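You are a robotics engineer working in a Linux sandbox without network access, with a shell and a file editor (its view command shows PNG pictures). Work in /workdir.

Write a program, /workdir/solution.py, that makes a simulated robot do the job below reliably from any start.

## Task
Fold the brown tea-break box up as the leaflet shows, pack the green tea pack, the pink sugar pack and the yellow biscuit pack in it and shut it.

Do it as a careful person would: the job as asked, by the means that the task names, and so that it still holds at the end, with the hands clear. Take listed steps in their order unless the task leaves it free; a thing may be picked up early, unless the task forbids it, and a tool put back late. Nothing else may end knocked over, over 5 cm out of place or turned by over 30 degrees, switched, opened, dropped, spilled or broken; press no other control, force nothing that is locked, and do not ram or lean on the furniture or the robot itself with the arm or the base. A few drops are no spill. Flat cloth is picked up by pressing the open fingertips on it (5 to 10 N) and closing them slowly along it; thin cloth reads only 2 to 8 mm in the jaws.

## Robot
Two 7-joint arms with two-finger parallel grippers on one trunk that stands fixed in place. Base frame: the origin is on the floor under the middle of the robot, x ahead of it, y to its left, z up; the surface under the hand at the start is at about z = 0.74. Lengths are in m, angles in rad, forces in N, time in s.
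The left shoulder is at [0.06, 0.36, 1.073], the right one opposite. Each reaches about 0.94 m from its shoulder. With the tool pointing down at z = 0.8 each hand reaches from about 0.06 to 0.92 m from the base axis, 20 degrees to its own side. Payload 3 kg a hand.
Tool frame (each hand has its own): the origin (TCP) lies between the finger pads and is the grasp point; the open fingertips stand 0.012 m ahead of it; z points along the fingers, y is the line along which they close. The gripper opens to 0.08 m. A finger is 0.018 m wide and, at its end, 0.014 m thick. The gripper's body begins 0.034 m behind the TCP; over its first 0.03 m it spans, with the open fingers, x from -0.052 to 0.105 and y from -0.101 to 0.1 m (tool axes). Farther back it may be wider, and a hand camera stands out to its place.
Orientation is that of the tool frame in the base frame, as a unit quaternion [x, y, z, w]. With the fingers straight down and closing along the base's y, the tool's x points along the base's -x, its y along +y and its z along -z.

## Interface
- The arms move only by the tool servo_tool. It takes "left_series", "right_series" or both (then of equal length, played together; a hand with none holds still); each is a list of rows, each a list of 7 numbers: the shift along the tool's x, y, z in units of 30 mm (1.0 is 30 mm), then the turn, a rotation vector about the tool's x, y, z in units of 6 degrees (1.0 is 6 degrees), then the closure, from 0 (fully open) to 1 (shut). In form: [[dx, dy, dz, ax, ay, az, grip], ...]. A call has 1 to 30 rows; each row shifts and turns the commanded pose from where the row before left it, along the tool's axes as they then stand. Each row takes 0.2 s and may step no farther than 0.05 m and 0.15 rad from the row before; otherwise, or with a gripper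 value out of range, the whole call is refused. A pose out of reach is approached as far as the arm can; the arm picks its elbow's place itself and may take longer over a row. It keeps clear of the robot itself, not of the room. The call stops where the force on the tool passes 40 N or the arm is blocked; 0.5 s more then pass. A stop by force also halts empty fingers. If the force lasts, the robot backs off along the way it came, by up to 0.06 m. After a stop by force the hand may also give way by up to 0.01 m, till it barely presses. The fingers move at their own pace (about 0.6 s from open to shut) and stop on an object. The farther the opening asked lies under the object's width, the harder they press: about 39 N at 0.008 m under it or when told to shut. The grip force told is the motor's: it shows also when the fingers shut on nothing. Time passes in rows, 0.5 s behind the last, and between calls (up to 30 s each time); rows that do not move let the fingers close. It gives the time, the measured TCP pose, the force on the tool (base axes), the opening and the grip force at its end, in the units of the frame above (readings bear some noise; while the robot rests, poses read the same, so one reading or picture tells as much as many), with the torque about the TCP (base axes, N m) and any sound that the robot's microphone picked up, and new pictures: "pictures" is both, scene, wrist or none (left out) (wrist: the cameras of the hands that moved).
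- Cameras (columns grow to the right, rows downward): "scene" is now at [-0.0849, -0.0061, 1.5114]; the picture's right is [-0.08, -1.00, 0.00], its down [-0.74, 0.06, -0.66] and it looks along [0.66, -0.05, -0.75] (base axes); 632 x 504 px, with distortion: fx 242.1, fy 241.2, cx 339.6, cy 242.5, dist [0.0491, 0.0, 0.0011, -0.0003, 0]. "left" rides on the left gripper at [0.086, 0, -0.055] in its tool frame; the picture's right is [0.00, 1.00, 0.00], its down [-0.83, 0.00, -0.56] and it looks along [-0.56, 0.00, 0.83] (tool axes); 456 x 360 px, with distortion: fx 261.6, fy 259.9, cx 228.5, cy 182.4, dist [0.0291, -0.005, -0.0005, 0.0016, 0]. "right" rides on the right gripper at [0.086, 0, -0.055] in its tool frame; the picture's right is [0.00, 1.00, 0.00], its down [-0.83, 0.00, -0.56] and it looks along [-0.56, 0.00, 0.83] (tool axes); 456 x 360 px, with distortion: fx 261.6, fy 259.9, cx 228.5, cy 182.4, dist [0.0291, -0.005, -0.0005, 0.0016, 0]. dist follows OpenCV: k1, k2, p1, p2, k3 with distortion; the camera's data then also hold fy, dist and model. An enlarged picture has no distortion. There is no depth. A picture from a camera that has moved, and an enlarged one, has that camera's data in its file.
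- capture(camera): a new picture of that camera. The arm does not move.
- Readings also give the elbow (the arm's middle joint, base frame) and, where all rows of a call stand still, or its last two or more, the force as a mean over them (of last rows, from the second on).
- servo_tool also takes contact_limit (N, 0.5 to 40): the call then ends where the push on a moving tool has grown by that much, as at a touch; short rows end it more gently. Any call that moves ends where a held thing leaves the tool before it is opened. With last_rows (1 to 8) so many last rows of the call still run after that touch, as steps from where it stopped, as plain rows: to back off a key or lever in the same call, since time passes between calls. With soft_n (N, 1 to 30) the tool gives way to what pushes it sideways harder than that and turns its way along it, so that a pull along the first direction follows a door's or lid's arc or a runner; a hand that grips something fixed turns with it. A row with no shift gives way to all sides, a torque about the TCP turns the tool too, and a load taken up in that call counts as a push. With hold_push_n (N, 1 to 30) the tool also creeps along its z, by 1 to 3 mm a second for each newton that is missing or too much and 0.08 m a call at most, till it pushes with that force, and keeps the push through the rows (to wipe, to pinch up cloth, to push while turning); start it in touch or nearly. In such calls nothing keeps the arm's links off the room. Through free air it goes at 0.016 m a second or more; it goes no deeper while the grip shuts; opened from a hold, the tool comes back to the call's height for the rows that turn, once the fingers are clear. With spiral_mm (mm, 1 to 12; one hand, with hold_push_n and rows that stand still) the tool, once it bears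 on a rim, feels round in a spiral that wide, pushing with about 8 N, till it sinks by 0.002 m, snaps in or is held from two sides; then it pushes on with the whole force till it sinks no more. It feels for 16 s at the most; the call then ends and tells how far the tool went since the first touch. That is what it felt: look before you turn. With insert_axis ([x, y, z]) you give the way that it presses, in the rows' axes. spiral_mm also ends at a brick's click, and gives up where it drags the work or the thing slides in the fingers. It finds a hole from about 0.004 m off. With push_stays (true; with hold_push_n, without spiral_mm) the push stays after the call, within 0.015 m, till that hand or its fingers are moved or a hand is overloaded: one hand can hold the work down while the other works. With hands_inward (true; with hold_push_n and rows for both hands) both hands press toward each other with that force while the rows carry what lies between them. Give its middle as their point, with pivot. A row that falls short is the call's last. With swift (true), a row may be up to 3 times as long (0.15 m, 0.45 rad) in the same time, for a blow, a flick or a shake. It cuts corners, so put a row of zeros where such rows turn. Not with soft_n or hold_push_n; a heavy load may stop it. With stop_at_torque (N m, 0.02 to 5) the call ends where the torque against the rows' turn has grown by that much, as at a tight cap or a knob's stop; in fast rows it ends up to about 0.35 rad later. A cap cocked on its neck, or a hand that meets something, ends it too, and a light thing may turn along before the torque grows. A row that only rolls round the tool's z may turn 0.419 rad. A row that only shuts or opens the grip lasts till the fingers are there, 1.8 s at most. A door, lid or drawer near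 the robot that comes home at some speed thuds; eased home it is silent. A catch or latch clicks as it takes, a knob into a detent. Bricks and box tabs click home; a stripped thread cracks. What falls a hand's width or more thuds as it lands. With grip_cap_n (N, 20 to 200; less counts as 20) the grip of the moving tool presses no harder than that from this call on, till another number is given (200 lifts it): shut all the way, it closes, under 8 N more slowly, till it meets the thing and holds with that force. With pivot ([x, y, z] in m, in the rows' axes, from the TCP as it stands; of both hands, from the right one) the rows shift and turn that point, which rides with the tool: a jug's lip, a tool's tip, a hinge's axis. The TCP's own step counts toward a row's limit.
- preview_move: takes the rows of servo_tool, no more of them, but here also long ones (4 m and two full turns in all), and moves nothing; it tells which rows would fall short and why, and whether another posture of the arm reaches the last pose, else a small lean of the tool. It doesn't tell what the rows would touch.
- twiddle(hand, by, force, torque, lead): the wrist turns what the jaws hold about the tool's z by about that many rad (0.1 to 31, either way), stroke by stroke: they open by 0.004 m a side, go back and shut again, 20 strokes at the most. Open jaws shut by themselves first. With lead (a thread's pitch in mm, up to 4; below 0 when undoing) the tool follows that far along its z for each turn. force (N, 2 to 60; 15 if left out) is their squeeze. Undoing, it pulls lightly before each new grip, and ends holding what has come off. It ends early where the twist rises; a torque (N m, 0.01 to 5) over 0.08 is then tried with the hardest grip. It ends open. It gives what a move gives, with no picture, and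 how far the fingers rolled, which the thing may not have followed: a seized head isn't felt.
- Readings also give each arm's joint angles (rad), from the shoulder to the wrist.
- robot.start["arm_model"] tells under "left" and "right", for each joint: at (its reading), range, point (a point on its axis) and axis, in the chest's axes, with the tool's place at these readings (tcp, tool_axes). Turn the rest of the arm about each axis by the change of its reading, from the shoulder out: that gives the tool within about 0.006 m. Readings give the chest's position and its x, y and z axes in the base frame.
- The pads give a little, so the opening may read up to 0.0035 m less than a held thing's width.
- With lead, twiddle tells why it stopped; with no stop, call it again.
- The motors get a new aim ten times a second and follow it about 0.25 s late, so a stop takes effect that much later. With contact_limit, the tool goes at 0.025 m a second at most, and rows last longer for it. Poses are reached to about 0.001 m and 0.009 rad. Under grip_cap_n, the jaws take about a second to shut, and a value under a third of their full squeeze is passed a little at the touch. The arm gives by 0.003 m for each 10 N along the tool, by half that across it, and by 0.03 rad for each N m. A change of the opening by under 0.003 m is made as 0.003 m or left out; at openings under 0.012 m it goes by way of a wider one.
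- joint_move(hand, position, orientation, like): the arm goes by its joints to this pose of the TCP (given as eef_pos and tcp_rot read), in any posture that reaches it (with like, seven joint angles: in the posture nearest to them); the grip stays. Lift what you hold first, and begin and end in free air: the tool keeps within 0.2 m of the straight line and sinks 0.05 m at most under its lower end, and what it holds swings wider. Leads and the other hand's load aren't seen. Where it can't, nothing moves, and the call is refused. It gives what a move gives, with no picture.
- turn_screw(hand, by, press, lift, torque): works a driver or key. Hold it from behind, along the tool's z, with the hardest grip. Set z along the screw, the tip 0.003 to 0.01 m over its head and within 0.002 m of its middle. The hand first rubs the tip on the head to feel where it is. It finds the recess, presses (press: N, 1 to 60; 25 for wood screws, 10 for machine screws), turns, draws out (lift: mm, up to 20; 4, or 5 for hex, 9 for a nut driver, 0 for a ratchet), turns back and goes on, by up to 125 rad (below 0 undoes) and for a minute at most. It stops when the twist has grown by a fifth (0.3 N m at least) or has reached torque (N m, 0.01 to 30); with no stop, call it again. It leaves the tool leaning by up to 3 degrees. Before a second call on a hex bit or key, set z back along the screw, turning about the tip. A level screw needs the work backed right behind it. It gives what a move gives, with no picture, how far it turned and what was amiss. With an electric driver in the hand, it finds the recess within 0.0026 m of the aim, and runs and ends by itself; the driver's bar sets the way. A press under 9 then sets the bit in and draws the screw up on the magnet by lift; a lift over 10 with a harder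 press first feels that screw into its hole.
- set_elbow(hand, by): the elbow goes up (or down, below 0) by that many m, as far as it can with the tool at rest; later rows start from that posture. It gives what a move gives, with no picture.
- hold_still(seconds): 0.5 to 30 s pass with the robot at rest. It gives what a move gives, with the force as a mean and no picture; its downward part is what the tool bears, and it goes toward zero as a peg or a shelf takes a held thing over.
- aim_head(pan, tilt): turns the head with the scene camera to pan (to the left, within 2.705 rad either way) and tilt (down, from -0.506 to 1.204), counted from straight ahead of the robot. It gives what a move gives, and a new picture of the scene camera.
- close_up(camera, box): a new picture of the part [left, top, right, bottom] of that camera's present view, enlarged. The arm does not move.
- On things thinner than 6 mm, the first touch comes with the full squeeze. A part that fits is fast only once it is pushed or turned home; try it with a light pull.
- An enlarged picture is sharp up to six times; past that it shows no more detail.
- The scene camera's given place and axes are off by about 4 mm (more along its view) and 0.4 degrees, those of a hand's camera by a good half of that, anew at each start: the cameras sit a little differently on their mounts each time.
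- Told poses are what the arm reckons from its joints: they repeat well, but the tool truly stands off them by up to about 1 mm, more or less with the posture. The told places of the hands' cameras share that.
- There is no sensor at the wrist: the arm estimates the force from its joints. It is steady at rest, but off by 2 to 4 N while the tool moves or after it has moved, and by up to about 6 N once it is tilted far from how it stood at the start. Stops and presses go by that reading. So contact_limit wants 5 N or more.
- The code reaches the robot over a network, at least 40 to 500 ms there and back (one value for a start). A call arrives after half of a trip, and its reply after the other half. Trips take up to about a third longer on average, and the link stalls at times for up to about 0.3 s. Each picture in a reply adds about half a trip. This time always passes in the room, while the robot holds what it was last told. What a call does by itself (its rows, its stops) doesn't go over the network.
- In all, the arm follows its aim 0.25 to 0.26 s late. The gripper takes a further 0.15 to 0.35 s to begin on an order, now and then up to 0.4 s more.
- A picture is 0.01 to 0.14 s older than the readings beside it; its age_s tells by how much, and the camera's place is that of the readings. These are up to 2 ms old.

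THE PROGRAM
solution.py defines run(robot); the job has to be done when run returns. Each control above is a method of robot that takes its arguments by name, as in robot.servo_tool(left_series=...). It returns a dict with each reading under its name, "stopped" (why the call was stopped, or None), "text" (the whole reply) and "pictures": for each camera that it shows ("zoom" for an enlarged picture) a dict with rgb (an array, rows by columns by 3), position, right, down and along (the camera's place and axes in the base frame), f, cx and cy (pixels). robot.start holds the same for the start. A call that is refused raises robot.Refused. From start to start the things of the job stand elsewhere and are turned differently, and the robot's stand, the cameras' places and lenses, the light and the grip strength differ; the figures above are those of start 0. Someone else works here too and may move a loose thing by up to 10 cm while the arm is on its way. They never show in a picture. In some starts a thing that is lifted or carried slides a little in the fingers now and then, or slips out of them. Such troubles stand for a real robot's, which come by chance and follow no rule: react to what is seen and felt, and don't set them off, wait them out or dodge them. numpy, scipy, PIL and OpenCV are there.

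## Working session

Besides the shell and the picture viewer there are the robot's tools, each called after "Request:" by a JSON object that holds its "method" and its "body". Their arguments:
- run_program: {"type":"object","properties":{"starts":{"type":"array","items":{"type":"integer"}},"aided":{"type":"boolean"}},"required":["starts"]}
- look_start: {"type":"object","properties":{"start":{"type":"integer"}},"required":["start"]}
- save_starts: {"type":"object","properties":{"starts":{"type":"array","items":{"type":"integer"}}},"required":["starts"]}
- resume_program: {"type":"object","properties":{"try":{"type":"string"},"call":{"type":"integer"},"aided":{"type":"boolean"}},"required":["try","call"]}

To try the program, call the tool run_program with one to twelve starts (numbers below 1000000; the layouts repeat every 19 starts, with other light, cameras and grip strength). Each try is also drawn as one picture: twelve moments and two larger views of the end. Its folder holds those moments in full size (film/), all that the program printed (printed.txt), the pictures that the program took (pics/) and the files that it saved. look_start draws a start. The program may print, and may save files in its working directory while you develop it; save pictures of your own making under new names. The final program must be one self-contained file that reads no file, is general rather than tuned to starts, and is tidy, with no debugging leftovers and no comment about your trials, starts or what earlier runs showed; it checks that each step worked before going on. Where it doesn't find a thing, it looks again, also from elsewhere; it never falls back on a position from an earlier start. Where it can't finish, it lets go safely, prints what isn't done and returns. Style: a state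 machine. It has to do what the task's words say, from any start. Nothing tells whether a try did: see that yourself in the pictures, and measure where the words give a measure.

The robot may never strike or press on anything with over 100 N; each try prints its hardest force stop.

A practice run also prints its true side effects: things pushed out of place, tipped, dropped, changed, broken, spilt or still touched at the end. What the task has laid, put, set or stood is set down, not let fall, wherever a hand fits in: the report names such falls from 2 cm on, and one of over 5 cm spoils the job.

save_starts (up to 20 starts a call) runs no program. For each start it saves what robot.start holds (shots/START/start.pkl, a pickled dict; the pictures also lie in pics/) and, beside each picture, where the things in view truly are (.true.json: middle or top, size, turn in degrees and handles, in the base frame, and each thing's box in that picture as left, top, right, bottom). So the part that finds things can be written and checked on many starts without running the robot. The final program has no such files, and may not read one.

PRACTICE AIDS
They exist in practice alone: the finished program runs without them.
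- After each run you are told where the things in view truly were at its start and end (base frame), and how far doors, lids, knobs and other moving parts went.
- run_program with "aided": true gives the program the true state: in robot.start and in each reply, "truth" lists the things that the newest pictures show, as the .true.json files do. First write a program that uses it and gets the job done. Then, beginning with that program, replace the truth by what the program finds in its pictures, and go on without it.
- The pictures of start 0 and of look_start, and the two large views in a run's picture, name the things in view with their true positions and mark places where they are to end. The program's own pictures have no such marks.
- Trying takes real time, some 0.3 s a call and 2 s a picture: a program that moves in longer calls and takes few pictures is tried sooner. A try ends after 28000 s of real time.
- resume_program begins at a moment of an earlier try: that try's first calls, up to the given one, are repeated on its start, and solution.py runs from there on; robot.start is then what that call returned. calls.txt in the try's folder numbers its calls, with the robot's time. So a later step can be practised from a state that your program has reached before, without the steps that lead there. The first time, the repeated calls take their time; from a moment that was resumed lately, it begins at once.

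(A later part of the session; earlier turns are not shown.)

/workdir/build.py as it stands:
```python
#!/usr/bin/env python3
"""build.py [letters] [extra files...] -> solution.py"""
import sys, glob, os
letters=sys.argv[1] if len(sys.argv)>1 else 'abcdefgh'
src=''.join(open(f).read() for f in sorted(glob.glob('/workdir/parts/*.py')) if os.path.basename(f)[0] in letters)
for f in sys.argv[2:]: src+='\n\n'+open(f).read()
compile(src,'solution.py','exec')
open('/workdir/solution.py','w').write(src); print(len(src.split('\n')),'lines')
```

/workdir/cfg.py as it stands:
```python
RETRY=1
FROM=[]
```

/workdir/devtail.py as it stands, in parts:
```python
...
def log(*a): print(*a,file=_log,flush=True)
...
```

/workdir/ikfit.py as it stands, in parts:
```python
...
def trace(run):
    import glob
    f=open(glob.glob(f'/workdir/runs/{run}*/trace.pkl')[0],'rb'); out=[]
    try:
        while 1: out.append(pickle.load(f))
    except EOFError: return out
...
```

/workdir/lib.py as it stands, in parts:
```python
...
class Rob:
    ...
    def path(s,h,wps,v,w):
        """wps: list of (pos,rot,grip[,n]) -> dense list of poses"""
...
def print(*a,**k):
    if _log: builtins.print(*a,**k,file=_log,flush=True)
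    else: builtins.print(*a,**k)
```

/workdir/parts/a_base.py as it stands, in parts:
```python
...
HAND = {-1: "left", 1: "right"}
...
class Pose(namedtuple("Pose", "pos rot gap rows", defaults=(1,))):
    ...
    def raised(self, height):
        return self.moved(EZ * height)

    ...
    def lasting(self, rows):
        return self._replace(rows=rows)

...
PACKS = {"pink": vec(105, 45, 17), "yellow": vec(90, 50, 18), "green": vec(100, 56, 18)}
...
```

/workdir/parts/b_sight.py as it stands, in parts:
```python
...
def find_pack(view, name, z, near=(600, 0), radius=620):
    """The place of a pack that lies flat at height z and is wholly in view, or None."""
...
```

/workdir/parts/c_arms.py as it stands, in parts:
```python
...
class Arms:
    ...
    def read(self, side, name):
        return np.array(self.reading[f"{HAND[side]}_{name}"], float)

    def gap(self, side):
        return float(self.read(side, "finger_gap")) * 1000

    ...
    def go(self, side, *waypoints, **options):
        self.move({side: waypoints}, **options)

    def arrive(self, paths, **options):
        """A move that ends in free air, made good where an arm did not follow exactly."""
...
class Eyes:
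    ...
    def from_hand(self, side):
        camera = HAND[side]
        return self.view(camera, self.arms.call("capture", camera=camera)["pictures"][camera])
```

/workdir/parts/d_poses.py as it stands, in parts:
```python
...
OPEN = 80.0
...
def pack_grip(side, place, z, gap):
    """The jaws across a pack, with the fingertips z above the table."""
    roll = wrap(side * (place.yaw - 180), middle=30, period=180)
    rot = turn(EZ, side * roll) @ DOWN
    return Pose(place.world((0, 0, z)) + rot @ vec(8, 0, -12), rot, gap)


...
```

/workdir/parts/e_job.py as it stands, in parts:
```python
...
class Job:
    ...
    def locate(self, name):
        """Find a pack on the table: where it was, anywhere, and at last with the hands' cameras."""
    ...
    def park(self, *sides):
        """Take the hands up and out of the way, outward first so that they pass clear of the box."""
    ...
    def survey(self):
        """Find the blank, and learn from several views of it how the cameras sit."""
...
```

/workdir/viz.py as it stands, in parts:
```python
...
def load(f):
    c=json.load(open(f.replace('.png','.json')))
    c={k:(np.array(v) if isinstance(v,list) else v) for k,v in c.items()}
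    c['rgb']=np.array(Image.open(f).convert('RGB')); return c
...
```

```bash
cd /workdir && cat devtail.py | head -120; cat sum.sh last.sh; cat mont.py; ls runs/088_start5 | head -40; grep -n -i "green" runs/088_start5/printed.txt | head -20
```

```text
# ---------------------------------------------------------------- development only
import pickle, glob, time, traceback, sys, os
np.set_printoptions(precision=1, suppress=True, linewidth=200)
CFG=dict(STOP=None,RETRY=0,VERBOSE=0,FROM=None,AT=None)
exec(open('/workdir/cfg.py').read(),CFG)
_log=open('log.txt','w')
def log(*a): print(*a,file=_log,flush=True)
NAMES={'front wall':'front','back wall':'back','lid':'lid','tuck flap':'tuck'}
for _s in ('left','right'):
    NAMES.update({f'{_s} outer wall':f'{_s} outer',f'{_s} inner wall':f'{_s} inner',f'{_s} wall top':f'{_s} top',f'{_s} lid wing':f'{_s} wing',f'{_s} back ear':f'{_s} back ear',f'{_s} front ear':f'{_s} front ear'})
def short(n): return ''.join({'left':'l','right':'r','front':'F','back':'B','ear':'e','outer':'O','inner':'I','top':'T','lid':'L','base':'b','wing':'w','tuck':'K'}[w] for w in n.split())
def true_shape(T):
    out={}; ts={t['name'][20:]:t for t in T if 'tea-break' in t['name']}
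    for k,t in ts.items():
        if k in NAMES: out[NAMES[k]]=t['now']
    if '' in ts:
        b=ts['']; out.update(x=b['centre'][0]*1000,y=b['centre'][1]*1000,yaw=b['yaw'],tilt=b['tilt'],base=b['tilt'])
        if 'back' in out: out['back']-=b['tilt']
        ey=vec(-sin(b['yaw']),cos(b['yaw']),0)
        for wall,sg in (('back',1),('front',-1)):
            for sd in ('left','right'):
                k=f'{sd} {wall} ear'
                if wall not in out and k in ts:
                    ax=np.array(ts[k]['axis'])*(1 if k[0]=='l' else -1)*sg; out[wall]=heading(ax@ey*sg,ax[2])-(b['tilt'] if wall=='front' else 0)
    for t in T:
        if t['name'].endswith(' pack'): out[t['name'].split()[0]]=(t['centre'][0]*1000,t['centre'][1]*1000,t['centre'][2]*1000,t['yaw'],t.get('tilt',0))
    return out
class Spy:
    def __init__(s,robot,n0=0): s.r=robot; s.start=robot.start; s.Refused=robot.Refused; s.n=n0; s.truth={}; s.pics=[]; s.t=robot.start['t']; s.job=None; s.ey=0; s.fmax=0
    def __getattr__(s,name):
        def f(**k):
            r=getattr(s.r,name)(**k); s.n+=1; s.t=r.get('t',s.t)
            if name in('servo_tool','joint_move','set_elbow','hold_still'):
                pickle.dump((s.n,name,k,{a:r[a] for a in r if a.split('_')[-1] in('joint angles','pos','rot','elbow','stopped','t')}),_trace); _trace.flush()
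            if r.get('pictures'):
                T=true_shape(r.get('truth',[])); s.truth.update(T); s.pics.append((s.n,k.get('camera'),T))
            if name=='preview_move' and 'fall short' in r['text']: log('   preview:',r['text'].replace('\n',' ').replace(' hand would fall short','')[:170])
            if name=='joint_move' and CFG['VERBOSE']: log(f'   [{s.n}] elbow',k['hand'],fm(r[k['hand']+'_elbow'],2),f"t={r['t']:.1f}")
            if r.get('heard'): log(f'   [{s.n}] heard',r['heard'])
            if r.get('stopped') and not k.get('contact_limit'): log(f'   [{s.n}] stopped',r['stopped'][:110])
            if 'right_elbow' in r:
                s.ey=min(s.ey,r['right_elbow'][1]); s.fmax=max(s.fmax,*(np.linalg.norm(r[h+'_wrist_force']) for h in HAND.values()))
                if name=='servo_tool' and s.job and s.job.shape:
                    B=s.job.box; line=f'   [{s.n}] L{sys._getframe(2).f_lineno if 0 else where()}'
                    for h in HAND.values():
                        if h+'_series' in k:
                            R=Rotation.from_quat(r[h+'_tcp_rot']).as_matrix(); tip=B.local(np.array(r[h+'_eef_pos'])*1000+R[:,2]*12)
                            line+=f" {h[0]}({tip[0]:.1f},{tip[1]:.1f},{tip[2]:.1f}) F{fm(B.axes.T@r[h+'_wrist_force'])} g{r[h+'_finger_gap']*1000:.1f} j{r[h+'_joint angles'][3]:.1f},{r[h+'_joint angles'][4]:.1f},{r[h+'_joint angles'][5]:.1f},{r[h+'_joint angles'][6]:.1f} e{r[h+'_elbow'][1]:.2f}"
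                    print(line,file=_moves,flush=True)
            return r
        return f
_moves=open('moves.txt','w'); _trace=open('trace.pkl','wb')
def where():
    return '>'.join(f'{f.name}:{f.lineno}' for f in traceback.extract_stack() if hasattr(Job,f.name) and f.name not in('step','<lambda>') and f.filename==__file__ and f.lineno<TAIL)
TAIL=where.__code__.co_firstlineno-60
def fm(v,k=0): return '('+','.join(f'{x:.{k}f}' for x in v)+')'
class P(pickle.Pickler):
    def persistent_id(s,o):
        if isinstance(o,Spy): return 'robot'
        if isinstance(o,type) and globals().get(o.__name__) is o and o.__module__==Job.__module__: return o.__name__
class U(pickle.Unpickler):
    def persistent_load(s,p): return s.spy if p=='robot' else globals()[p]
_fit=Job.fit; LOOKS=[]
def fit(self,views,shape,unsure):
    spy=self.arms.robot; f=_fit(self,views,shape,unsure); pics=spy.pics[-len(views):]; T={}
    for p in pics: T.update(p[2])
    LOOKS.append(dict(where=where(),pics=[p[:2] for p in pics],balls=[v.balls for v in views],prior=dict(shape),unsure=unsure,fit=dict(f.shape),truth=T,mounts={k:v.copy() for k,v in self.eyes.mounts.items()}))
    pickle.dump(LOOKS,open('looks.pkl','wb'))
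    fo,so=sum(f.support.values()); S=f.shape
    e=f"err{fm((S['x']-T['x'],S['y']-T['y'],wrap(S['yaw']-T['yaw'])),1)}" if 'x' in T else ''
    log(f"  [{spy.n}] look {fo:.0f}/{so:.0f} d{f.doubt['x']:.1f},{f.doubt['y']:.1f},{f.doubt['yaw']:.1f} {fm((S['x'],S['y'],S['yaw']))} {e}",
        *[f"{short(k)}={S[k]:.0f}"+(f"/{T[k]:.0f}" if k in T else '') for k in FLAT if (abs(S[k])>2.5 or abs(T.get(k,0))>2.5) and not (k.split()[0] in [HAND[s] for s in self.locked] and k[-4:]!='wing')],
        *[f"{n[0]}{fm(self.box.local(T[n][:3]))}/{wrap(T[n][3]-S['yaw']-90,0,180):.0f}/{T[n][4]}" for n in self.packed if n in T])
    return f
Job.fit=fit
_slip=Job.slip
def slip(self):
    s=_slip(self); log('   slip',self.load.name,fm(s,1)); return s
Job.slip=slip
def film(job,after,cams=None):
    go=Arms.move
    def move(self,paths,*a,**k):
        try: go(self,paths,*a,**k)
        finally:
            spy=self.robot
            if any(a in where() for a in after):
                for c in cams or [HAND[s] for s in paths]:
                    if c=='scene': job.box_views()
                    else: spy.capture(camera=c)
                T=spy.truth; log('   film',where(),*[f'{short(k)}={T[k]:.0f}' for k in FLAT if abs(T.get(k,0))>1.5],fm([T.get(k,0) for k in('x','y','yaw')],1))
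    Arms.move=move
def run(robot):
    spy=Spy(robot); state=State.SURVEY; setbacks=Counter()
    if robot.start['t']>0:
        def t_of(f): return pickle.load(open(f,'rb'))
        fns=[f for r_ in CFG['FROM'] for f in glob.glob(f"/workdir/runs/{r_}/state_*.pkl") if abs(t_of(f)-robot.start['t'])<0.02]
        fn=CFG.get('STATE') or max(fns,key=os.path.getmtime)
        u=U(open(fn,'rb')); u.spy=spy; t=u.load()
        spy.n,state,job=u.load(); job.arms.reading=robot.start; log('resumed',fn)
        if CFG['AT']: state=State[CFG['AT']]
    else: job=Job(spy)
    spy.job=job; t0=time.time()
    if 'hook' in CFG: CFG['hook'](globals(),job)
    if 'lab' in CFG:
        for s in HAND: job.arms.aim[s]=job.arms.pose(s)
        exec(CFG['lab'],dict(globals(),job=job,self=job,arms=job.arms,spy=spy)); return
    while state is not State.DONE:
        log(f'[{spy.n}] t={spy.t:.0f} {state.name} (elbow {spy.ey:.2f}, Fmax {spy.fmax:.0f})'); spy.ey=spy.fmax=0
        with open(f'state_{spy.n:04d}_{state.name}.pkl','wb') as f: p=P(f); p.dump(spy.t); p.dump((spy.n,state,job))
        if state.name==CFG['STOP']: break
        try:
            before=state; state=job.step(state)
            if before is State.SURVEY:
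                T=spy.truth; S=job.shape; log('  far',job.far_limit,'z',S['z'],*job.eyes.mounts.values(),*[f"{n[0]}{fm(p.origin[:2])}"+(fm(p.origin[:2]-T[n][:2]) if n in T else '') for n,p in job.packs.items()])
        except (Trouble,robot.Refused) as e:
            tb=[f for f in traceback.extract_tb(e.__traceback__) if f.lineno<TAIL and hasattr(Job,f.name)]
            log(f'  [{spy.n}] TROUBLE',type(e).__name__,str(e)[:150],'@',*[f'{f.name}:{f.lineno}' for f in tb]); setbacks[state]+=1
            if job.shape:
                job.box_views(HAND); T=spy.truth; log('    truth',*[f'{short(k)}={T[k]:.0f}' for k in FLAT if abs(T.get(k,0))>2.5],fm([T.get(k,0) for k in('x','y','yaw','tilt')]))
            if setbacks[state]>CFG['RETRY']+2*isinstance(e,(Moved,Slipped)): break
#!/bin/bash
# sum.sh run : troubles and ends
for d in /workdir/runs/$1_*; do echo "== $(basename $d)"; grep -h "TROUBLE\|END\|stopped\|  truth" $d/log.txt | cut -c1-${2:-190}; grep -h . $d/printed.txt | head -5 | cut -c1-150; done
#!/bin/bash
# last.sh [cols width ids...]: log of the newest run, and a montage
d=$(ls -d /workdir/runs/* | tail -1); echo $d; cat $d/log.txt; n=$(basename $d | cut -c1-3)
if [ -n "$1" ]; then python3 /workdir/mont.py $((10#$n)) "$@"; fi
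#!/usr/bin/env python3
"""mont.py run [cols] [width] [ids...] -> /tmp/m.png"""
import sys, glob, os
from PIL import Image, ImageDraw
run=sys.argv[1]
d=sorted(glob.glob(f'/workdir/runs/{int(run):03d}_*'))[0]
cols=int(sys.argv[2]) if len(sys.argv)>2 else 3
w=int(sys.argv[3]) if len(sys.argv)>3 else 500
fs=[f for f in sorted(glob.glob(d+'/pics/*.png')) if not os.path.basename(f).startswith('000')]
if len(sys.argv)>4:
    sel=[]
    for a in sys.argv[4:]:
        if ':' in a:
            i,j=a.split(':'); sel+=fs[int(i) if i else None:int(j) if j else None]
        else: sel.append(fs[int(a)])
    fs=sel
if not fs: print("no pictures"); sys.exit()
h=int(w*0.795); rows=(len(fs)+cols-1)//cols
W=Image.new('RGB',(cols*w,rows*h))
for i,f in enumerate(fs):
    im=Image.open(f).convert('RGB').resize((w,h),Image.LANCZOS)
    ImageDraw.Draw(im).text((3,3),os.path.basename(f)[:-4],fill=(255,255,0))
    W.paste(im,((i%cols)*w,(i//cols)*h))
W.save('/tmp/m.png'); print(len(fs),W.size)
calls.txt
film
film.png
log.txt
looks.pkl
moves.txt
pics
printed.txt
solution.py
state_0000_SURVEY.pkl
state_0015_CLEAR_TABLE.pkl
state_0029_FRONT_WALL.pkl
state_0070_PLACE_BLANK.pkl
state_0085_PLACE_BLANK.pkl
state_0086_BACK_WALL.pkl
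state_0119_EARS.pkl
state_0150_EARS.pkl
state_0186_EARS.pkl
state_0186_SIDE_WALLS.pkl
state_0217_SIDE_WALLS.pkl
state_0259_PACK.pkl
state_0259_SIDE_WALLS.pkl
state_0279_PACK.pkl
state_0299_PACK.pkl
state_0315_PACK.pkl
state_0326_PACK.pkl
state_0337_PACK.pkl
trace.pkl
```

```bash
cd /workdir && python3 mont.py runs/088_start5 3 520 366_left 368_left 378_left 389_left 2>&1 | tail -3; ls runs/088_start5/pics | tail -40
```

```text
    d=sorted(glob.glob(f'/workdir/runs/{int(run):03d}_*'))[0]
                                        ~~~^^^^^
ValueError: invalid literal for int() with base 10: 'runs/088_start5'
363_zoom.json
363_zoom.png
364_zoom.json
364_zoom.png
366_left.json
366_left.png
367_zoom.json
367_zoom.png
368_left.json
368_left.png
369_right.json
369_right.png
374_zoom.json
374_zoom.png
375_zoom.json
375_zoom.png
376_zoom.json
376_zoom.png
378_left.json
378_left.png
379_zoom.json
379_zoom.png
380_left.json
380_left.png
381_right.json
381_right.png
385_zoom.json
385_zoom.png
386_zoom.json
386_zoom.png
387_zoom.json
387_zoom.png
389_left.json
389_left.png
390_zoom.json
390_zoom.png
391_left.json
391_left.png
392_right.json
392_right.png
```

```bash
cd /workdir && cat > mm.py <<'EOF'
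#!/usr/bin/env python3
"""mm.py rundir cols width name-prefixes... -> /tmp/m.png"""
import sys, glob, os
from PIL import Image, ImageDraw
d=sorted(glob.glob(f'/workdir/runs/{sys.argv[1]}*'))[0]
cols,w=int(sys.argv[2]),int(sys.argv[3])
fs=[]
for a in sys.argv[4:]:
    fs+=sorted(glob.glob(f'{d}/{a}*.png')) if '/' in a else sorted(glob.glob(f'{d}/pics/{a}*.png'))
h=int(w*0.795); rows=(len(fs)+cols-1)//cols
W=Image.new('RGB',(cols*w,rows*h))
for i,f in enumerate(fs):
    im=Image.open(f).convert('RGB').resize((w,h),Image.LANCZOS)
    ImageDraw.Draw(im).text((3,3),os.path.basename(f)[:-4],fill=(255,255,0))
    W.paste(im,((i%cols)*w,(i//cols)*h))
W.save('/tmp/m.png'); print(len(fs),W.size)
EOF
chmod +x mm.py; tail -32 runs/088_start5/log.txt | cut -c1-220; ls runs/088_start5/pics | grep png | tr '\n' ' ' | tail -c 700; ./mm.py 088_start5 3 480 364_zoom 366_left 368_left 376_zoom 378_left 389_left
```

```text
  [223] look 1744/1852 d0.5,0.2,0.1 (532,-51,-90) err(1.6,-0.6,-0.2) F=90/90 B=89/88 rBe=86/85 rFe=84/87
  [226] look 1420/1572 d0.4,0.3,0.1 (531,-51,-90) err(1.0,-0.7,-0.0) F=90/90 B=89/88 rBe=86 rFe=86/87
  [237] look 1716/1820 d0.2,0.2,0.1 (531,50,-90) err(0.8,-0.4,-0.4) F=90/90 B=89/88 rBe=86 rFe=86
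   [249] heard click, click
[259] t=504 SIDE_WALLS (elbow -0.35, Fmax 19)
[259] t=504 PACK (elbow 0.00, Fmax 0)
  [260] look 1560/1664 d0.9,0.2,0.1 (530,-0,-90) err(0.4,-0.1,-0.2) F=90/90 B=90
   slip pink (-9.2,8.1,-0.6)
  [271] look 1556/1660 d0.9,0.2,0.1 (531,-0,-90) err(0.5,-0.1,-0.2) F=90/90 B=90/89
   slip pink (0.4,0.0,0.4)
[279] t=534 PACK (elbow -0.37, Fmax 4)
  [282] look 1556/1660 d0.9,0.2,0.1 (531,-0,-90) err(1.4,-0.1,-0.4) F=90/90 B=90
   slip yellow (-11.5,12.4,-1.8)
  [293] look 1568/1660 d0.9,0.2,0.1 (531,0,-90) err(1.3,0.0,-0.4) F=90/90 B=90/89 p(-50,4,11)/0/0
   slip yellow (0.3,0.1,0.6)
[299] t=567 PACK (elbow -0.42, Fmax 3)
  [302] look 1572/1664 d0.8,0.2,0.1 (531,0,-90) err(0.5,0.0,-0.4) F=90/90 B=90 p(-61,4,11)/-1/0
  [308] TROUBLE Slipped the green pack is not in the fingers @ step:1674 pack:1555 pick:1239 slip:1250
    truth F=90 B=89 lO=90 lT=80 lI=99 lBe=90 lFe=90 rO=90 rT=81 rI=98 rBe=90 rFe=90 (531,0,-90,0)
[315] t=589 PACK (elbow -0.35, Fmax 4)
  [316] look 1564/1656 d0.8,0.2,0.1 (532,0,-90) err(0.5,0.1,-0.4) F=90/90 B=91 y(-14,9,12)/-1/0 p(-61,4,11)/-1/0
  [320] TROUBLE Moved the green pack was moved @ step:1674 pack:1555 pick:1232
    truth F=90 B=89 lO=90 lT=80 lI=99 lBe=90 lFe=90 rO=90 rT=81 rI=98 rBe=90 rFe=90 (531,0,-90,0)
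[326] t=601 PACK (elbow -0.35, Fmax 2)
  [327] look 1568/1656 d0.8,0.2,0.1 (532,0,-90) err(0.6,0.0,-0.4) F=90/90 B=91 y(-14,9,12)/-1/0 p(-61,4,11)/-1/0
  [331] TROUBLE Moved the green pack was moved @ step:1674 pack:1555 pick:1232
    truth F=90 B=89 lO=90 lT=80 lI=99 lBe=90 lFe=90 rO=90 rT=81 rI=98 rBe=90 rFe=90 (531,0,-90,0)
[337] t=613 PACK (elbow -0.35, Fmax 3)
  [338] look 1580/1656 d0.8,0.2,0.1 (532,0,-90) err(0.6,0.1,-0.4) F=90/90 B=91 y(-14,9,12)/-1/0 p(-61,4,11)/-1/0
  [342] TROUBLE Moved the green pack was moved @ step:1674 pack:1555 pick:1232
    truth F=90 B=89 lO=90 lT=80 lI=99 lBe=90 lFe=90 rO=90 rT=81 rI=98 rBe=90 rFe=90 (531,0,-90,0)
[345] t=618 END PACK real 1352 (elbow -0.34, Fmax 3)
zoom.png 223_left.png 224_right.png 226_zoom.png 227_left.png 228_right.png 264_zoom.png 266_zoom.png 267_left.png 277_zoom.png 278_left.png 279_right.png 304_zoom.png 305_zoom.png 307_right.png 311_right.png 314_zoom.png 315_right.png 319_right.png 327_zoom.png 328_zoom.png 330_right.png 334_right.png 337_zoom.png 338_right.png 340_right.png 348_zoom.png 349_zoom.png 351_left.png 355_zoom.png 356_left.png 357_right.png 362_zoom.png 363_zoom.png 364_zoom.png 366_left.png 367_zoom.png 368_left.png 369_right.png 374_zoom.png 375_zoom.png 376_zoom.png 378_left.png 379_zoom.png 380_left.png 381_right.png 385_zoom.png 386_zoom.png 387_zoom.png 389_left.png 390_zoom.png 391_left.png 392_right.png 6 (1440, 762)
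```

View /tmp/m.png

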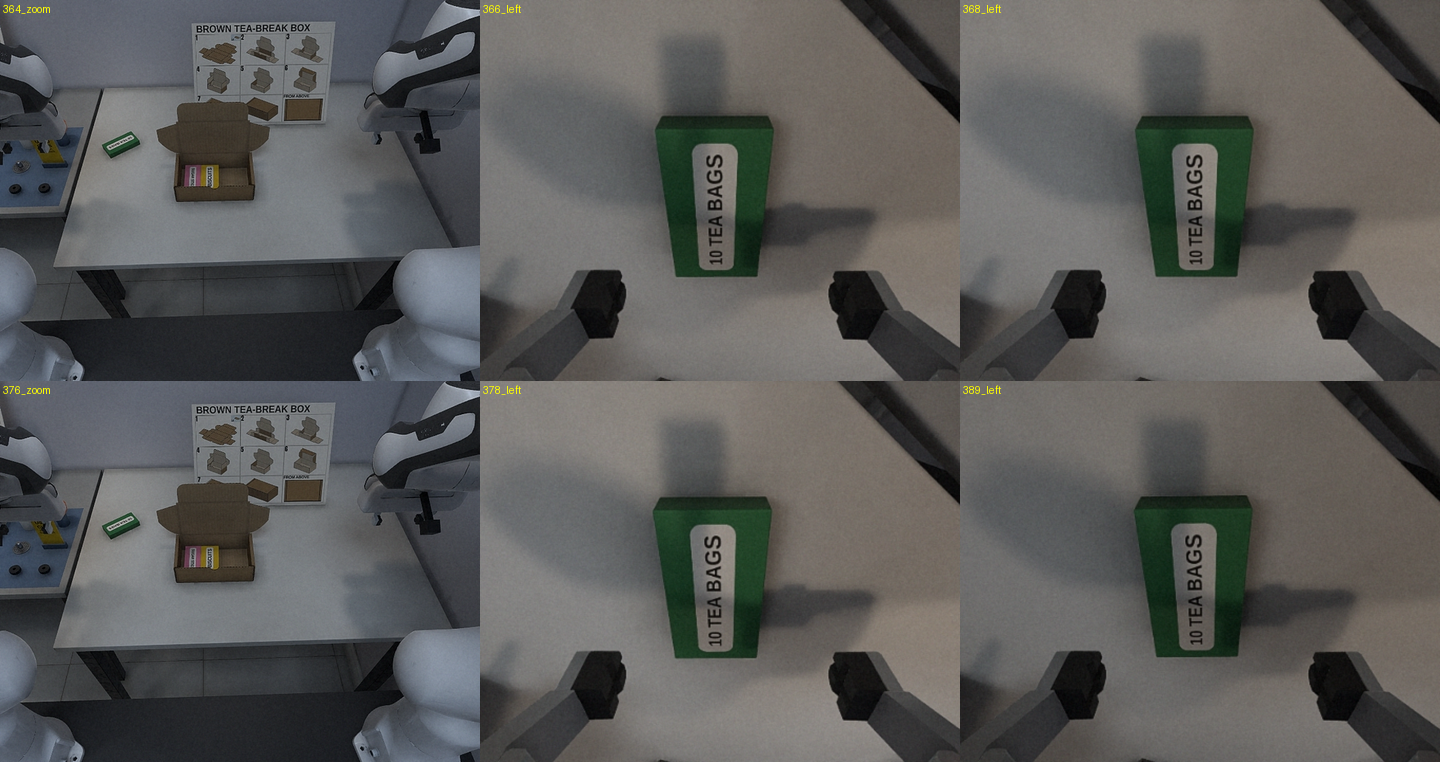

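```bash
cd /workdir && cat dev.py | head -40; grep -n "\[30[3-9]\]" runs/088_start5/moves.txt | cut -c1-200; grep -h -o '"name": "[a-z ]*pack[^}]*' shots/5/pics/000_scene.true.json | head; for s in 0 5 10 2; do python3 - <<EOF
import json
T=json.load(open('/workdir/shots/$s/pics/000_scene.true.json'))
T=T if isinstance(T,list) else T.get('things',T)
print($s,[(t['name'],t.get('size')) for t in T if t['name'].endswith('pack')])
EOF
done; ./mm.py 088_start5 3 480 351_left 356_left 355_zoom
```

```text
"""helpers for offline work"""
import sys, json, glob, pickle, numpy as np, cv2
from PIL import Image
np.set_printoptions(precision=1, suppress=True, linewidth=200)
def parts(*names):
    ns={}
    for f in sorted(glob.glob('/workdir/parts/*.py')):
        if not names or f.split('/')[-1][0] in names: exec(compile(open(f).read(),f,'exec'),ns)
    return ns
def pic(f):
    c=json.load(open(f.replace('.png','.json')))
    c={k:(np.array(v) if isinstance(v,list) else v) for k,v in c.items()}
    c['rgb']=np.array(Image.open(f).convert('RGB')); return c
def shot(i): return pickle.load(open(f'/workdir/shots/{i}/start.pkl','rb'))
def shot_truth(i):
    T=json.load(open(f'/workdir/shots/{i}/pics/000_scene.true.json'))['things']; return T
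def true_pose(T):
    b=[t for t in T if t['name'].endswith('tea-break box')]
    if not b: return None
    b=b[0]; yaw=b['yaw']
    return b['centre'][0]*1000,b['centre'][1]*1000,yaw
def sheet(ims,cols,f='/tmp/m.png',w=None):
    ims=[np.dstack([i]*3) if i.ndim==2 else i for i in ims]
    h0,w0=ims[0].shape[:2]
    if w: h0,w0=int(h0*w/w0),w
    ims=[cv2.resize(np.ascontiguousarray(i).astype(np.uint8),(w0,h0),interpolation=cv2.INTER_AREA) for i in ims]
    while len(ims)%cols: ims.append(ims[0]*0)
    Image.fromarray(np.vstack([np.hstack(ims[i:i+cols]) for i in range(0,len(ims),cols)])).save(f)
def overlay(ns,view,shape,reach=2.5,k=2):
    o=ns['Outline'](view,shape); o.match(reach)
    im=cv2.resize(view.picture['rgb'],None,fx=k,fy=k,interpolation=cv2.INTER_CUBIC)
    im=np.clip(im*1.25,0,255).astype(np.uint8)
    for p,s,off,g in zip(o.pixels,o.seen,o.offset,o.grain):
        cv2.circle(im,tuple(np.int32((p*k+(k-1)/2)*8)),8,(0,255,0) if s and abs(off*g)<1.6 else (255,0,0),-1,shift=3)
    return im
PIV={'lid wing':(92,177),'inner wall':(173.1,0),'outer wall':(103.3,0),'wall top':(166.3,0),'back ear':(100,90.5),'front ear':(100,-90.5)}
def fine_pose(T):
    """x,y,yaw of the flat blank from all hinge pivots"""
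    x,y,yaw=true_pose(T); A=[(0,0)];Bp=[(x,y)]
    for t in T:
205:   [304] Lpack:1555>pick:1229 l(-290.3,153.7,65.0) F(1,-1,-0) g79.6 j1.9,-0.3,0.7,-0.6 e0.38
206:   [306] Lpack:1555>pick:1234 l(-290.7,151.0,32.2) F(-0,0,-0) g79.6 j1.9,-0.4,0.6,-0.6 e0.38
207:   [307] Lpack:1555>pick:1235 l(-290.9,151.8,8.9) F(0,1,-0) g79.6 j1.9,-0.4,0.6,-0.6 e0.39
208:   [308] Lpack:1555>pick:1237 l(-291.2,151.7,8.9) F(-0,1,-0) g50.5 j1.9,-0.4,0.6,-0.6 e0.39
"name": "green tea pack", "centre": [0.688, 0.282, 0.749], "size": [0.1, 0.056, 0.018], "yaw": 126.0, "tilt": 0, "foot_top_z": [0.74, 0.758], "box": [257, 202, 284, 222]
"name": "pink sugar pack", "centre": [0.599, -0.285, 0.748], "size": [0.105, 0.045, 0.017], "yaw": 155.0, "tilt": 0, "foot_top_z": [0.74, 0.757], "box": [393, 212, 410, 235]
"name": "yellow biscuit pack", "centre": [0.361, -0.294, 0.749], "size": [0.09, 0.05, 0.018], "yaw": -59.0, "tilt": 0, "foot_top_z": [0.74, 0.758], "box": [402, 260, 431, 284]
0 [('green tea pack', [0.1, 0.056, 0.018]), ('pink sugar pack', [0.105, 0.045, 0.017]), ('yellow biscuit pack', [0.09, 0.05, 0.018])]
5 [('green tea pack', [0.1, 0.056, 0.018]), ('pink sugar pack', [0.105, 0.045, 0.017]), ('yellow biscuit pack', [0.09, 0.05, 0.018])]
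10 [('green tea pack', [0.1, 0.056, 0.018]), ('pink sugar pack', [0.105, 0.045, 0.017]), ('yellow biscuit pack', [0.09, 0.05, 0.018])]
2 [('green tea pack', [0.1, 0.056, 0.018]), ('pink sugar pack', [0.105, 0.045, 0.017]), ('yellow biscuit pack', [0.09, 0.05, 0.018])]
3 (1440, 381)
```

View /tmp/m.png

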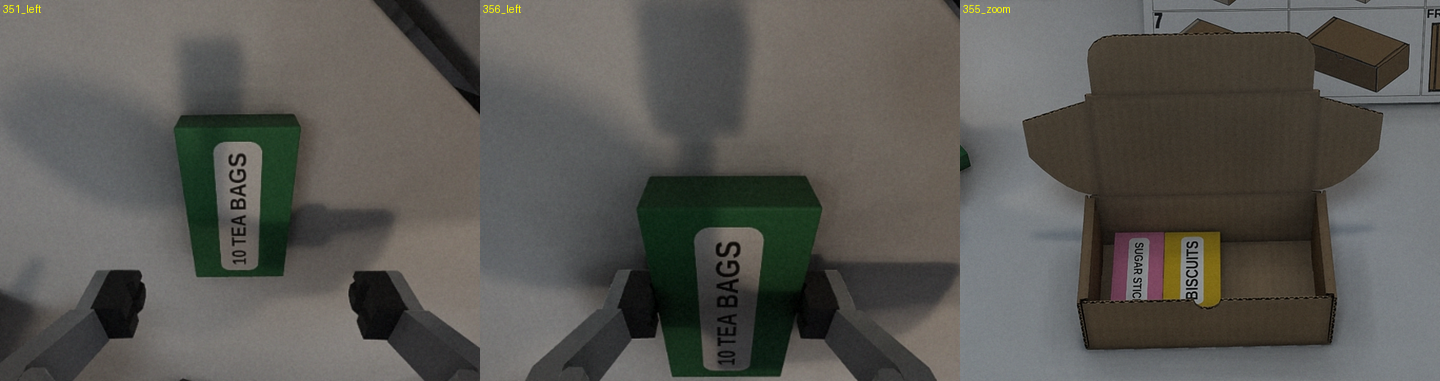

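```bash
cd /workdir && sed -n '345,356p' runs/088_start5/calls.txt | cut -c1-150; tail -5 devtail.py; grep -h "pick:1237" runs/088_start*/moves.txt | awk '{print $5}' | tr '\n' ' '; echo; for d in runs/088_start*; do echo $d $(grep -h "pick:1237" $d/moves.txt | awk '{print $5}'); done
```

```text
345 619.6 s capture
            if job.shape:
                job.box_views(HAND); T=spy.truth; log('    truth',*[f'{short(k)}={T[k]:.0f}' for k in FLAT if abs(T.get(k,0))>2.5],fm([T.get(k,0) for k in('x','y','yaw','tilt')]))
            if setbacks[state]>CFG['RETRY']+2*isinstance(e,(Moved,Slipped)): break
            job.let_go()
    log(f'[{spy.n}] t={spy.t:.0f} END {state.name} real {time.time()-t0:.0f} (elbow {spy.ey:.2f}, Fmax {spy.fmax:.0f})')
g44.0 g48.1 g53.6 g54.4 g44.5 g48.6 g54.4 g44.0 g53.6 g44.0 g48.0 g53.4 g48.6 g44.2 g48.3 g53.8 g54.0 g44.3 g48.3 g53.7 g44.2 g44.3 g48.1 g50.5 g54.5 
runs/088_start10 g44.0 g48.1 g53.6
runs/088_start13
runs/088_start16 g54.4 g44.5 g48.6 g54.4
runs/088_start17 g44.0 g53.6 g44.0 g48.0 g53.4
runs/088_start2 g48.6 g44.2 g48.3 g53.8
runs/088_start4 g54.0 g44.3 g48.3 g53.7
runs/088_start5 g44.2 g44.3 g48.1 g50.5
runs/088_start8 g54.5
```

```bash
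cd /workdir && cat > cfg.py <<'EOF'
lab='''
job.survey()
for name in ("green","yellow"):
    place=job.locate(name); width=PACKS[name][1]; side=1 if place.origin[1]<0 else -1
    hover=pack_grip(side,place,65,OPEN)
    arms.arrive({side:[hover.raised(175),hover]})
    seen=find_pack(job.eyes.from_hand(side),name,job.table,place.origin,200)
    arms.go(side,pack_grip(side,seen,9,OPEN),speed=100)
    for g in (width+6,width-2,width-5,width-8,0,0,width+10,width-4):
        arms.go(side,pack_grip(side,seen,9,g).lasting(6))
        r=spy.capture(camera=HAND[side])
        log(name,g,round(arms.gap(side),1),arms.read(side,"grip_force"),[(t.get("size"),{k:v for k,v in t.items() if k not in("name","centre","size","yaw","tilt","foot_top_z","box")}) for t in r["truth"] if t["name"].startswith(name)])
    arms.go(side,pack_grip(side,seen,9,OPEN).lasting(4),hover,loose=True); job.park()
'''
EOF
./build.py abcde devtail.py
```

```text
1814 lines
```

Request:
{"method": "run_program", "body": {"starts": [5], "aided": true}}

```text
start 5: the program ran to its end; ended at 90 s after 61 calls; force stops 0; side effects: none; picture: runs/089_start5/film.png
truly, at the start (base frame, m): brown tea-break box middle [0.421, -0.01, 0.741], turned -57.0 degrees; green tea pack middle [0.688, 0.282, 0.749], turned 126.0 degrees; brown tea-break box inside top [0.425, -0.007, 0.743], turned -57.0 degrees; pink sugar pack middle [0.599, -0.285, 0.748], turned 155.0 degrees; yellow biscuit pack middle [0.361, -0.294, 0.749], turned -59.0 degrees; brown tea-break box right inner wall middle [0.532, -0.181, 0.741], turned to 0.0 degrees (shut 90.0, open 0.0); brown tea-break box right wall top middle [0.514, -0.152, 0.741], turned to 0.0 degrees (shut 90.0, open 0.0); brown tea-break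 box left lid wing middle [0.51, 0.185, 0.741], turned to 0.0 degrees (shut 90.0, open 0.0); brown tea-break box right outer wall middle [0.495, -0.123, 0.741], turned to -0.0 degrees (shut 90.0, open 0.0); brown tea-break box right front ear middle [0.415, -0.164, 0.741], turned to -0.0 degrees (shut 90.0, open 0.0); brown tea-break box tuck flap middle [0.644, 0.134, 0.741], turned to -0.0 degrees (shut 90.0, open 0.0); brown tea-break box lid middle [0.572, 0.088, 0.741], turned to -0.0 degrees (shut 90.0, open 0.0); cup sign middle [0.616, 0.465, 0.795], turned -90.0 degrees; brown tea-break box right back ear middle [0.565, -0.067, 0.741], turned to 0.0 degrees (shut 90.0, open 0.0); brown tea-break box left back ear middle [0.428, 0.145, 0.741], turned to 0.0 degrees (shut 90.0, open 0.0); brown tea-break box back wall middle [0.497, 0.04, 0.741], turned to -0.0 degrees (shut 90.0, open 0.0)
truly, at the end (base frame, m): brown tea-break box middle [0.421, -0.01, 0.741], turned -57.0 degrees; green tea pack middle [0.69, 0.283, 0.749], turned 125.0 degrees; brown tea-break box inside top [0.425, -0.007, 0.743], turned -57.0 degrees; pink sugar pack middle [0.599, -0.285, 0.748], turned 155.0 degrees; yellow biscuit pack middle [0.363, -0.293, 0.749], turned -60.0 degrees; thumb nut middle [0.525, 0.47, 0.747], turned -90.0 degrees; cup sign middle [0.616, 0.465, 0.795], turned -90.0 degrees; thumb nut middle [0.525, 0.55, 0.747], turned -90.0 degrees; brown tea-break box left lid wing middle [0.51, 0.185, 0.741], turned to 0.0 degrees (shut 90.0, open 0.0); strainer middle [0.615, 0.565, 0.752], turned -90.0 degrees; brown tea-break box right inner wall middle [0.532, -0.181, 0.741], turned to 0.0 degrees (shut 90.0, open 0.0); brown tea-break box right front ear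 middle [0.415, -0.164, 0.741], turned to -0.0 degrees (shut 90.0, open 0.0); brown tea-break box right wall top middle [0.514, -0.152, 0.741], turned to 0.0 degrees (shut 90.0, open 0.0); brown tea-break box left back ear middle [0.428, 0.145, 0.741], turned to 0.0 degrees (shut 90.0, open 0.0); drain bottle middle [0.715, 0.565, 0.8], turned -90.0 degrees; brown tea-break box left inner wall middle [0.311, 0.162, 0.741], turned to 0.0 degrees (shut 90.0, open 0.0)
truly, parts that move: brown tea-break box right inner wall turns from 90 (shut) to 0 (open) degrees: 0 at the start, 0 to 0 on the way, 0 at the end; brown tea-break box right wall top turns from 90 (shut) to 0 (open) degrees: 0 at the start, 0 to 0 on the way, 0 at the end; brown tea-break box left lid wing turns from 90 (shut) to 0 (open) degrees: 0 at the start, 0 to 0 on the way, 0 at the end; brown tea-break box right outer wall turns from 90 (shut) to 0 (open) degrees: -0 at the start, -0 to -0 on the way, -0 at the end; brown tea-break box right front ear turns from 90 (shut) to 0 (open) degrees: -0 at the start, -0 to -0 on the way, -0 at the end; brown tea-break box tuck flap turns from 90 (shut) to 0 (open) degrees: -0 at the start, -0 to -0 on the way, -0 at the end; brown tea-break box lid turns from 90 (shut) to 0 (open) degrees: -0 at the start, -0 to -0 on the way, -0 at the end; brown tea-break box right back ear turns from 90 (shut) to 0 (open) degrees: 0 at the start, 0 to 0 on the way, 0 at the end
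```

```bash
cd /workdir && ./last.sh | cut -c1-200
```

```text
/workdir/runs/089_start5
green 62.0 62.0 0.1 [([0.1, 0.056, 0.018], {})]
green 54.0 55.4 6.4 [([0.1, 0.056, 0.018], {})]
green 51.0 54.6 18.6 [([0.1, 0.056, 0.018], {})]
green 48.0 53.9 32.6 [([0.1, 0.056, 0.018], {})]
green 0 52.1 36.1 [([0.1, 0.056, 0.018], {})]
green 0 52.1 36.2 [([0.1, 0.056, 0.018], {})]
green 66.0 66.1 0.1 [([0.1, 0.056, 0.018], {})]
green 52.0 53.8 6.5 [([0.1, 0.056, 0.018], {})]
yellow 56.0 56.0 0.0 [([0.09, 0.05, 0.018], {})]
yellow 48.0 49.6 7.3 [([0.09, 0.05, 0.018], {})]
yellow 45.0 48.8 23.0 [([0.09, 0.05, 0.018], {})]
yellow 42.0 48.4 33.5 [([0.09, 0.05, 0.018], {})]
yellow 0 48.2 43.1 [([0.09, 0.05, 0.018], {})]
yellow 0 48.2 43.3 [([0.09, 0.05, 0.018], {})]
yellow 60.0 60.2 0.0 [([0.09, 0.05, 0.018], {})]
yellow 46.0 49.0 16.6 [([0.09, 0.05, 0.018], {})]
```

```bash
cd /workdir && cat > reach.py <<'EOF'
"""reach.py run : how far out the hands go, low down"""
import sys,glob,pickle,numpy as np
from scipy.spatial.transform import Rotation as R
def load(f):
    out=[];h=open(f,'rb')
    while True:
        try: out.append(pickle.load(h))
        except EOFError: return out
def body(g):
    P=[(x,y,z) for x in(-52,52) for y in(-101,101) for z in(-34,-100)]+[(105,y,z) for y in(-25,25) for z in(-34,-80)]+[(x,y*(g/2+14),12) for x in(-9,9) for y in(-1,1)]
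    P+=[(x,y,z) for x,y in((-60,0),(60,0),(0,60),(0,-60)) for z in(-150,-260)]
    return np.array(P,float)
for d in sorted(glob.glob(f'/workdir/runs/{sys.argv[1]}*')):
    T=load(d+'/trace.pkl'); prev=None; hits={}
    where={int(l.split(']')[0].split('[')[1]):l.split()[1] for l in open(d+'/moves.txt')}
    for n,name,k,r in T:
        if name=='servo_tool' and prev:
            for h,sg in(('left',1),('right',-1)):
                if h+'_series' not in k: continue
                p=np.array(prev[h+'_eef_pos'])*1000; M=R.from_quat(prev[h+'_tcp_rot']).as_matrix()
                for row in k[h+'_series']:
                    p=p+M@np.array(row[:3])*30; M=M@R.from_rotvec(np.array(row[3:6])*6,degrees=True).as_matrix()
                    B=p+body(80*(1-row[6]))@M.T
                    low=B[B[:,2]<float(sys.argv[2]) if len(sys.argv)>2 else B[:,2]<880]
                    if len(low):
                        i=np.argmax(low[:,1]*sg)
                        if low[i,1]*sg>(385 if sg>0 else 440) and low[i,1]*sg>hits.get((n,h),[0,0])[1]*sg: hits[n,h]=low[i].round()
        prev=r
    print(d.split('/')[-1],*[f'\n  {n} {h} {where.get(n,"")[-32:]} {v}' for (n,h),v in hits.items()])
EOF
python3 reach.py 088 | head -70; python3 - <<'EOF'
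import json
for s in range(19):
    try: T=json.load(open(f'/workdir/shots/{s}/pics/000_scene.true.json'))['things']
    except Exception as e: print(s,e); continue
    print(s,[(t['name'][:9],[round(v*1000) for v in t['centre'][:2]],[round(v*1000) for v in t.get('size',[])],round(t['foot_top_z'][1]*1000) if 'foot_top_z' in t else None) for t in T if 'tea-break' not in t['name'] and not t['name'].endswith('pack') and t['centre'][1]<0.52 and t['centre'][1]>0.3],[(round(t['centre'][0]*1000),round(t['centre'][1]*1000),t['yaw']) for t in T if t['name']=='green tea pack'])
EOF
```

```text
088_start10 
  254 right Lpack:1555>pick:1229 [ 642. -453.  850.] 
  256 right Lpack:1555>pick:1234 [ 643. -453.  835.] 
  257 right Lpack:1555>pick:1235 [ 644. -453.  814.] 
  258 right Lpack:1555>pick:1237 [ 643. -453.  796.] 
  260 right Lpack:1555>pick:1240>carry:1255 [ 643. -453.  824.] 
  261 right Lpack:1563>carry:1255 [ 642. -453.  824.] 
  281 left Lpack:1563>carry:1255 [511. 418. 824.]
088_start13
088_start16 
  308 right Lpack:1555>pick:1229 [ 775. -444.  852.] 
  311 right Lpack:1555>pick:1234 [ 776. -442.  836.] 
  312 right Lpack:1555>pick:1235 [ 778. -441.  814.] 
  313 right Lpack:1555>pick:1237 [ 778. -441.  793.] 
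  315 right Lpack:1555>pick:1240>carry:1255 [ 777. -441.  855.] 
  316 right Lpack:1563>carry:1255 [ 777. -441.  825.] 
  329 right Lpack:1555>pick:1229 [ 549. -530.  850.] 
  331 right Lpack:1555>pick:1234 [ 551. -529.  835.] 
  332 right Lpack:1555>pick:1235 [ 551. -528.  795.] 
  333 right Lpack:1555>pick:1237 [ 550. -528.  794.] 
  335 right Lpack:1555>pick:1240>carry:1255 [ 550. -528.  809.] 
  336 right Lpack:1563>carry:1255 [ 550. -528.  824.] 
  356 left Lpack:1563>carry:1255 [511. 418. 825.] 
  359 left Lpack:1566>carry:1255 [456. 385. 844.]
088_start17 
  31 left Lclear_table:1340>pick:1229 [498. 405. 851.] 
  33 left Lclear_table:1340>pick:1234 [497. 404. 819.] 
  34 left Lclear_table:1340>pick:1235 [497. 405. 815.] 
  35 left Lclear_table:1340>pick:1237 [497. 405. 792.] 
  37 left _table:1340>pick:1240>carry:1255 [497. 404. 824.] 
  38 left Lclear_table:1341>carry:1255 [440. 441. 825.] 
  39 left Lclear_table:1342>set_down:1266 [543. 440. 853.] 
  40 left Lclear_table:1342>set_down:1269 [441. 441. 862.] 
  41 left Lclear_table:1344 [483. 388. 848.] 
  346 left Lpack:1555>pick:1229 [442. 443. 850.] 
  348 left Lpack:1555>pick:1234 [441. 444. 834.] 
  349 left Lpack:1555>pick:1235 [440. 444. 879.] 
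  350 left Lpack:1555>pick:1237 [440. 444. 861.] 
  352 left Lpack:1555>pick:1240>carry:1255 [440. 444. 824.] 
  353 left Lpack:1563>carry:1255 [441. 443. 824.]
088_start2 
  24 right Lclear_table:1341>carry:1255 [ 450. -472.  824.] 
  25 right Lclear_table:1342>set_down:1266 [ 451. -472.  788.] 
  26 right Lclear_table:1342>set_down:1269 [ 451. -472.  792.] 
  256 right Lpack:1555>pick:1229 [ 606. -449.  851.] 
  258 right Lpack:1555>pick:1234 [ 607. -449.  834.] 
  259 right Lpack:1555>pick:1235 [ 608. -449.  801.] 
  260 right Lpack:1555>pick:1237 [ 607. -448.  792.] 
  262 right Lpack:1555>pick:1240>carry:1255 [ 607. -449.  808.] 
  263 right Lpack:1563>carry:1255 [ 608. -448.  824.] 
  276 right Lpack:1555>pick:1229 [ 449. -471.  851.] 
  278 right Lpack:1555>pick:1234 [ 450. -471.  835.] 
  279 right Lpack:1555>pick:1235 [ 450. -471.  813.] 
  280 right Lpack:1555>pick:1237 [ 450. -471.  795.] 
  282 right Lpack:1555>pick:1240>carry:1255 [ 450. -471.  809.] 
  283 right Lpack:1563>carry:1255 [ 451. -471.  824.] 
  303 left Lpack:1563>carry:1255 [499. 419. 824.]
088_start4 
  293 right Lpack:1555>pick:1229 [ 531. -530.  850.] 
  295 right Lpack:1555>pick:1234 [ 531. -530.  834.] 
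  296 right Lpack:1555>pick:1235 [ 531. -529.  879.] 
  297 right Lpack:1555>pick:1237 [ 531. -529.  858.] 
  299 right Lpack:1555>pick:1240>carry:1255 [ 530. -529.  874.] 
  300 right Lpack:1563>carry:1255 [ 530. -529.  823.] 
  315 right Lpack:1555>pick:1229 [ 372. -459.  851.] 
  317 right Lpack:1555>pick:1234 [ 370. -458.  836.] 
  318 right Lpack:1555>pick:1235 [ 370. -458.  880.] 
  319 right Lpack:1555>pick:1237 [ 370. -458.  861.] 
  321 right Lpack:1555>pick:1240>carry:1255 [ 370. -458.  875.] 
  322 right Lpack:1563>carry:1255 [ 370. -457.  824.] 
0 [] [(779, 271, 152.0)]
1 [] [(764, 262, 165.0)]
2 [] [(789, 237, 81.0)]
3 [] [(444, 196, -1.0)]
4 [('cup sign', [616, 465], [60, 4, 110], 850)] [(605, 240, 82.0)]
5 [('cup sign', [616, 465], [60, 4, 110], 850)] [(688, 282, 126.0)]
6 [] [(710, 245, -83.0)]
7 [] [(505, 258, 9.0)]
8 [] [(555, 179, -20.0)]
9 [] [(514, 337, 45.0)]
10 [] [(782, 238, -105.0)]
11 [] [(558, 268, -17.0)]
12 [] [(666, 224, 97.0)]
13 [] [(575, 346, 166.0)]
14 [('cup sign', [616, 465], [60, 4, 110], 850), ('drain fun', [715, 465], [58, 58, 70], 813), ('thumb nut', [525, 470], [30, 30, 15], 755)] [(668, 279, 6.0)]
15 [] [(719, 225, -133.0)]
16 [] [(652, 211, -67.0)]
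17 [] [(502, 293, -153.0)]
18 [] [(753, 263, -86.0)]
```

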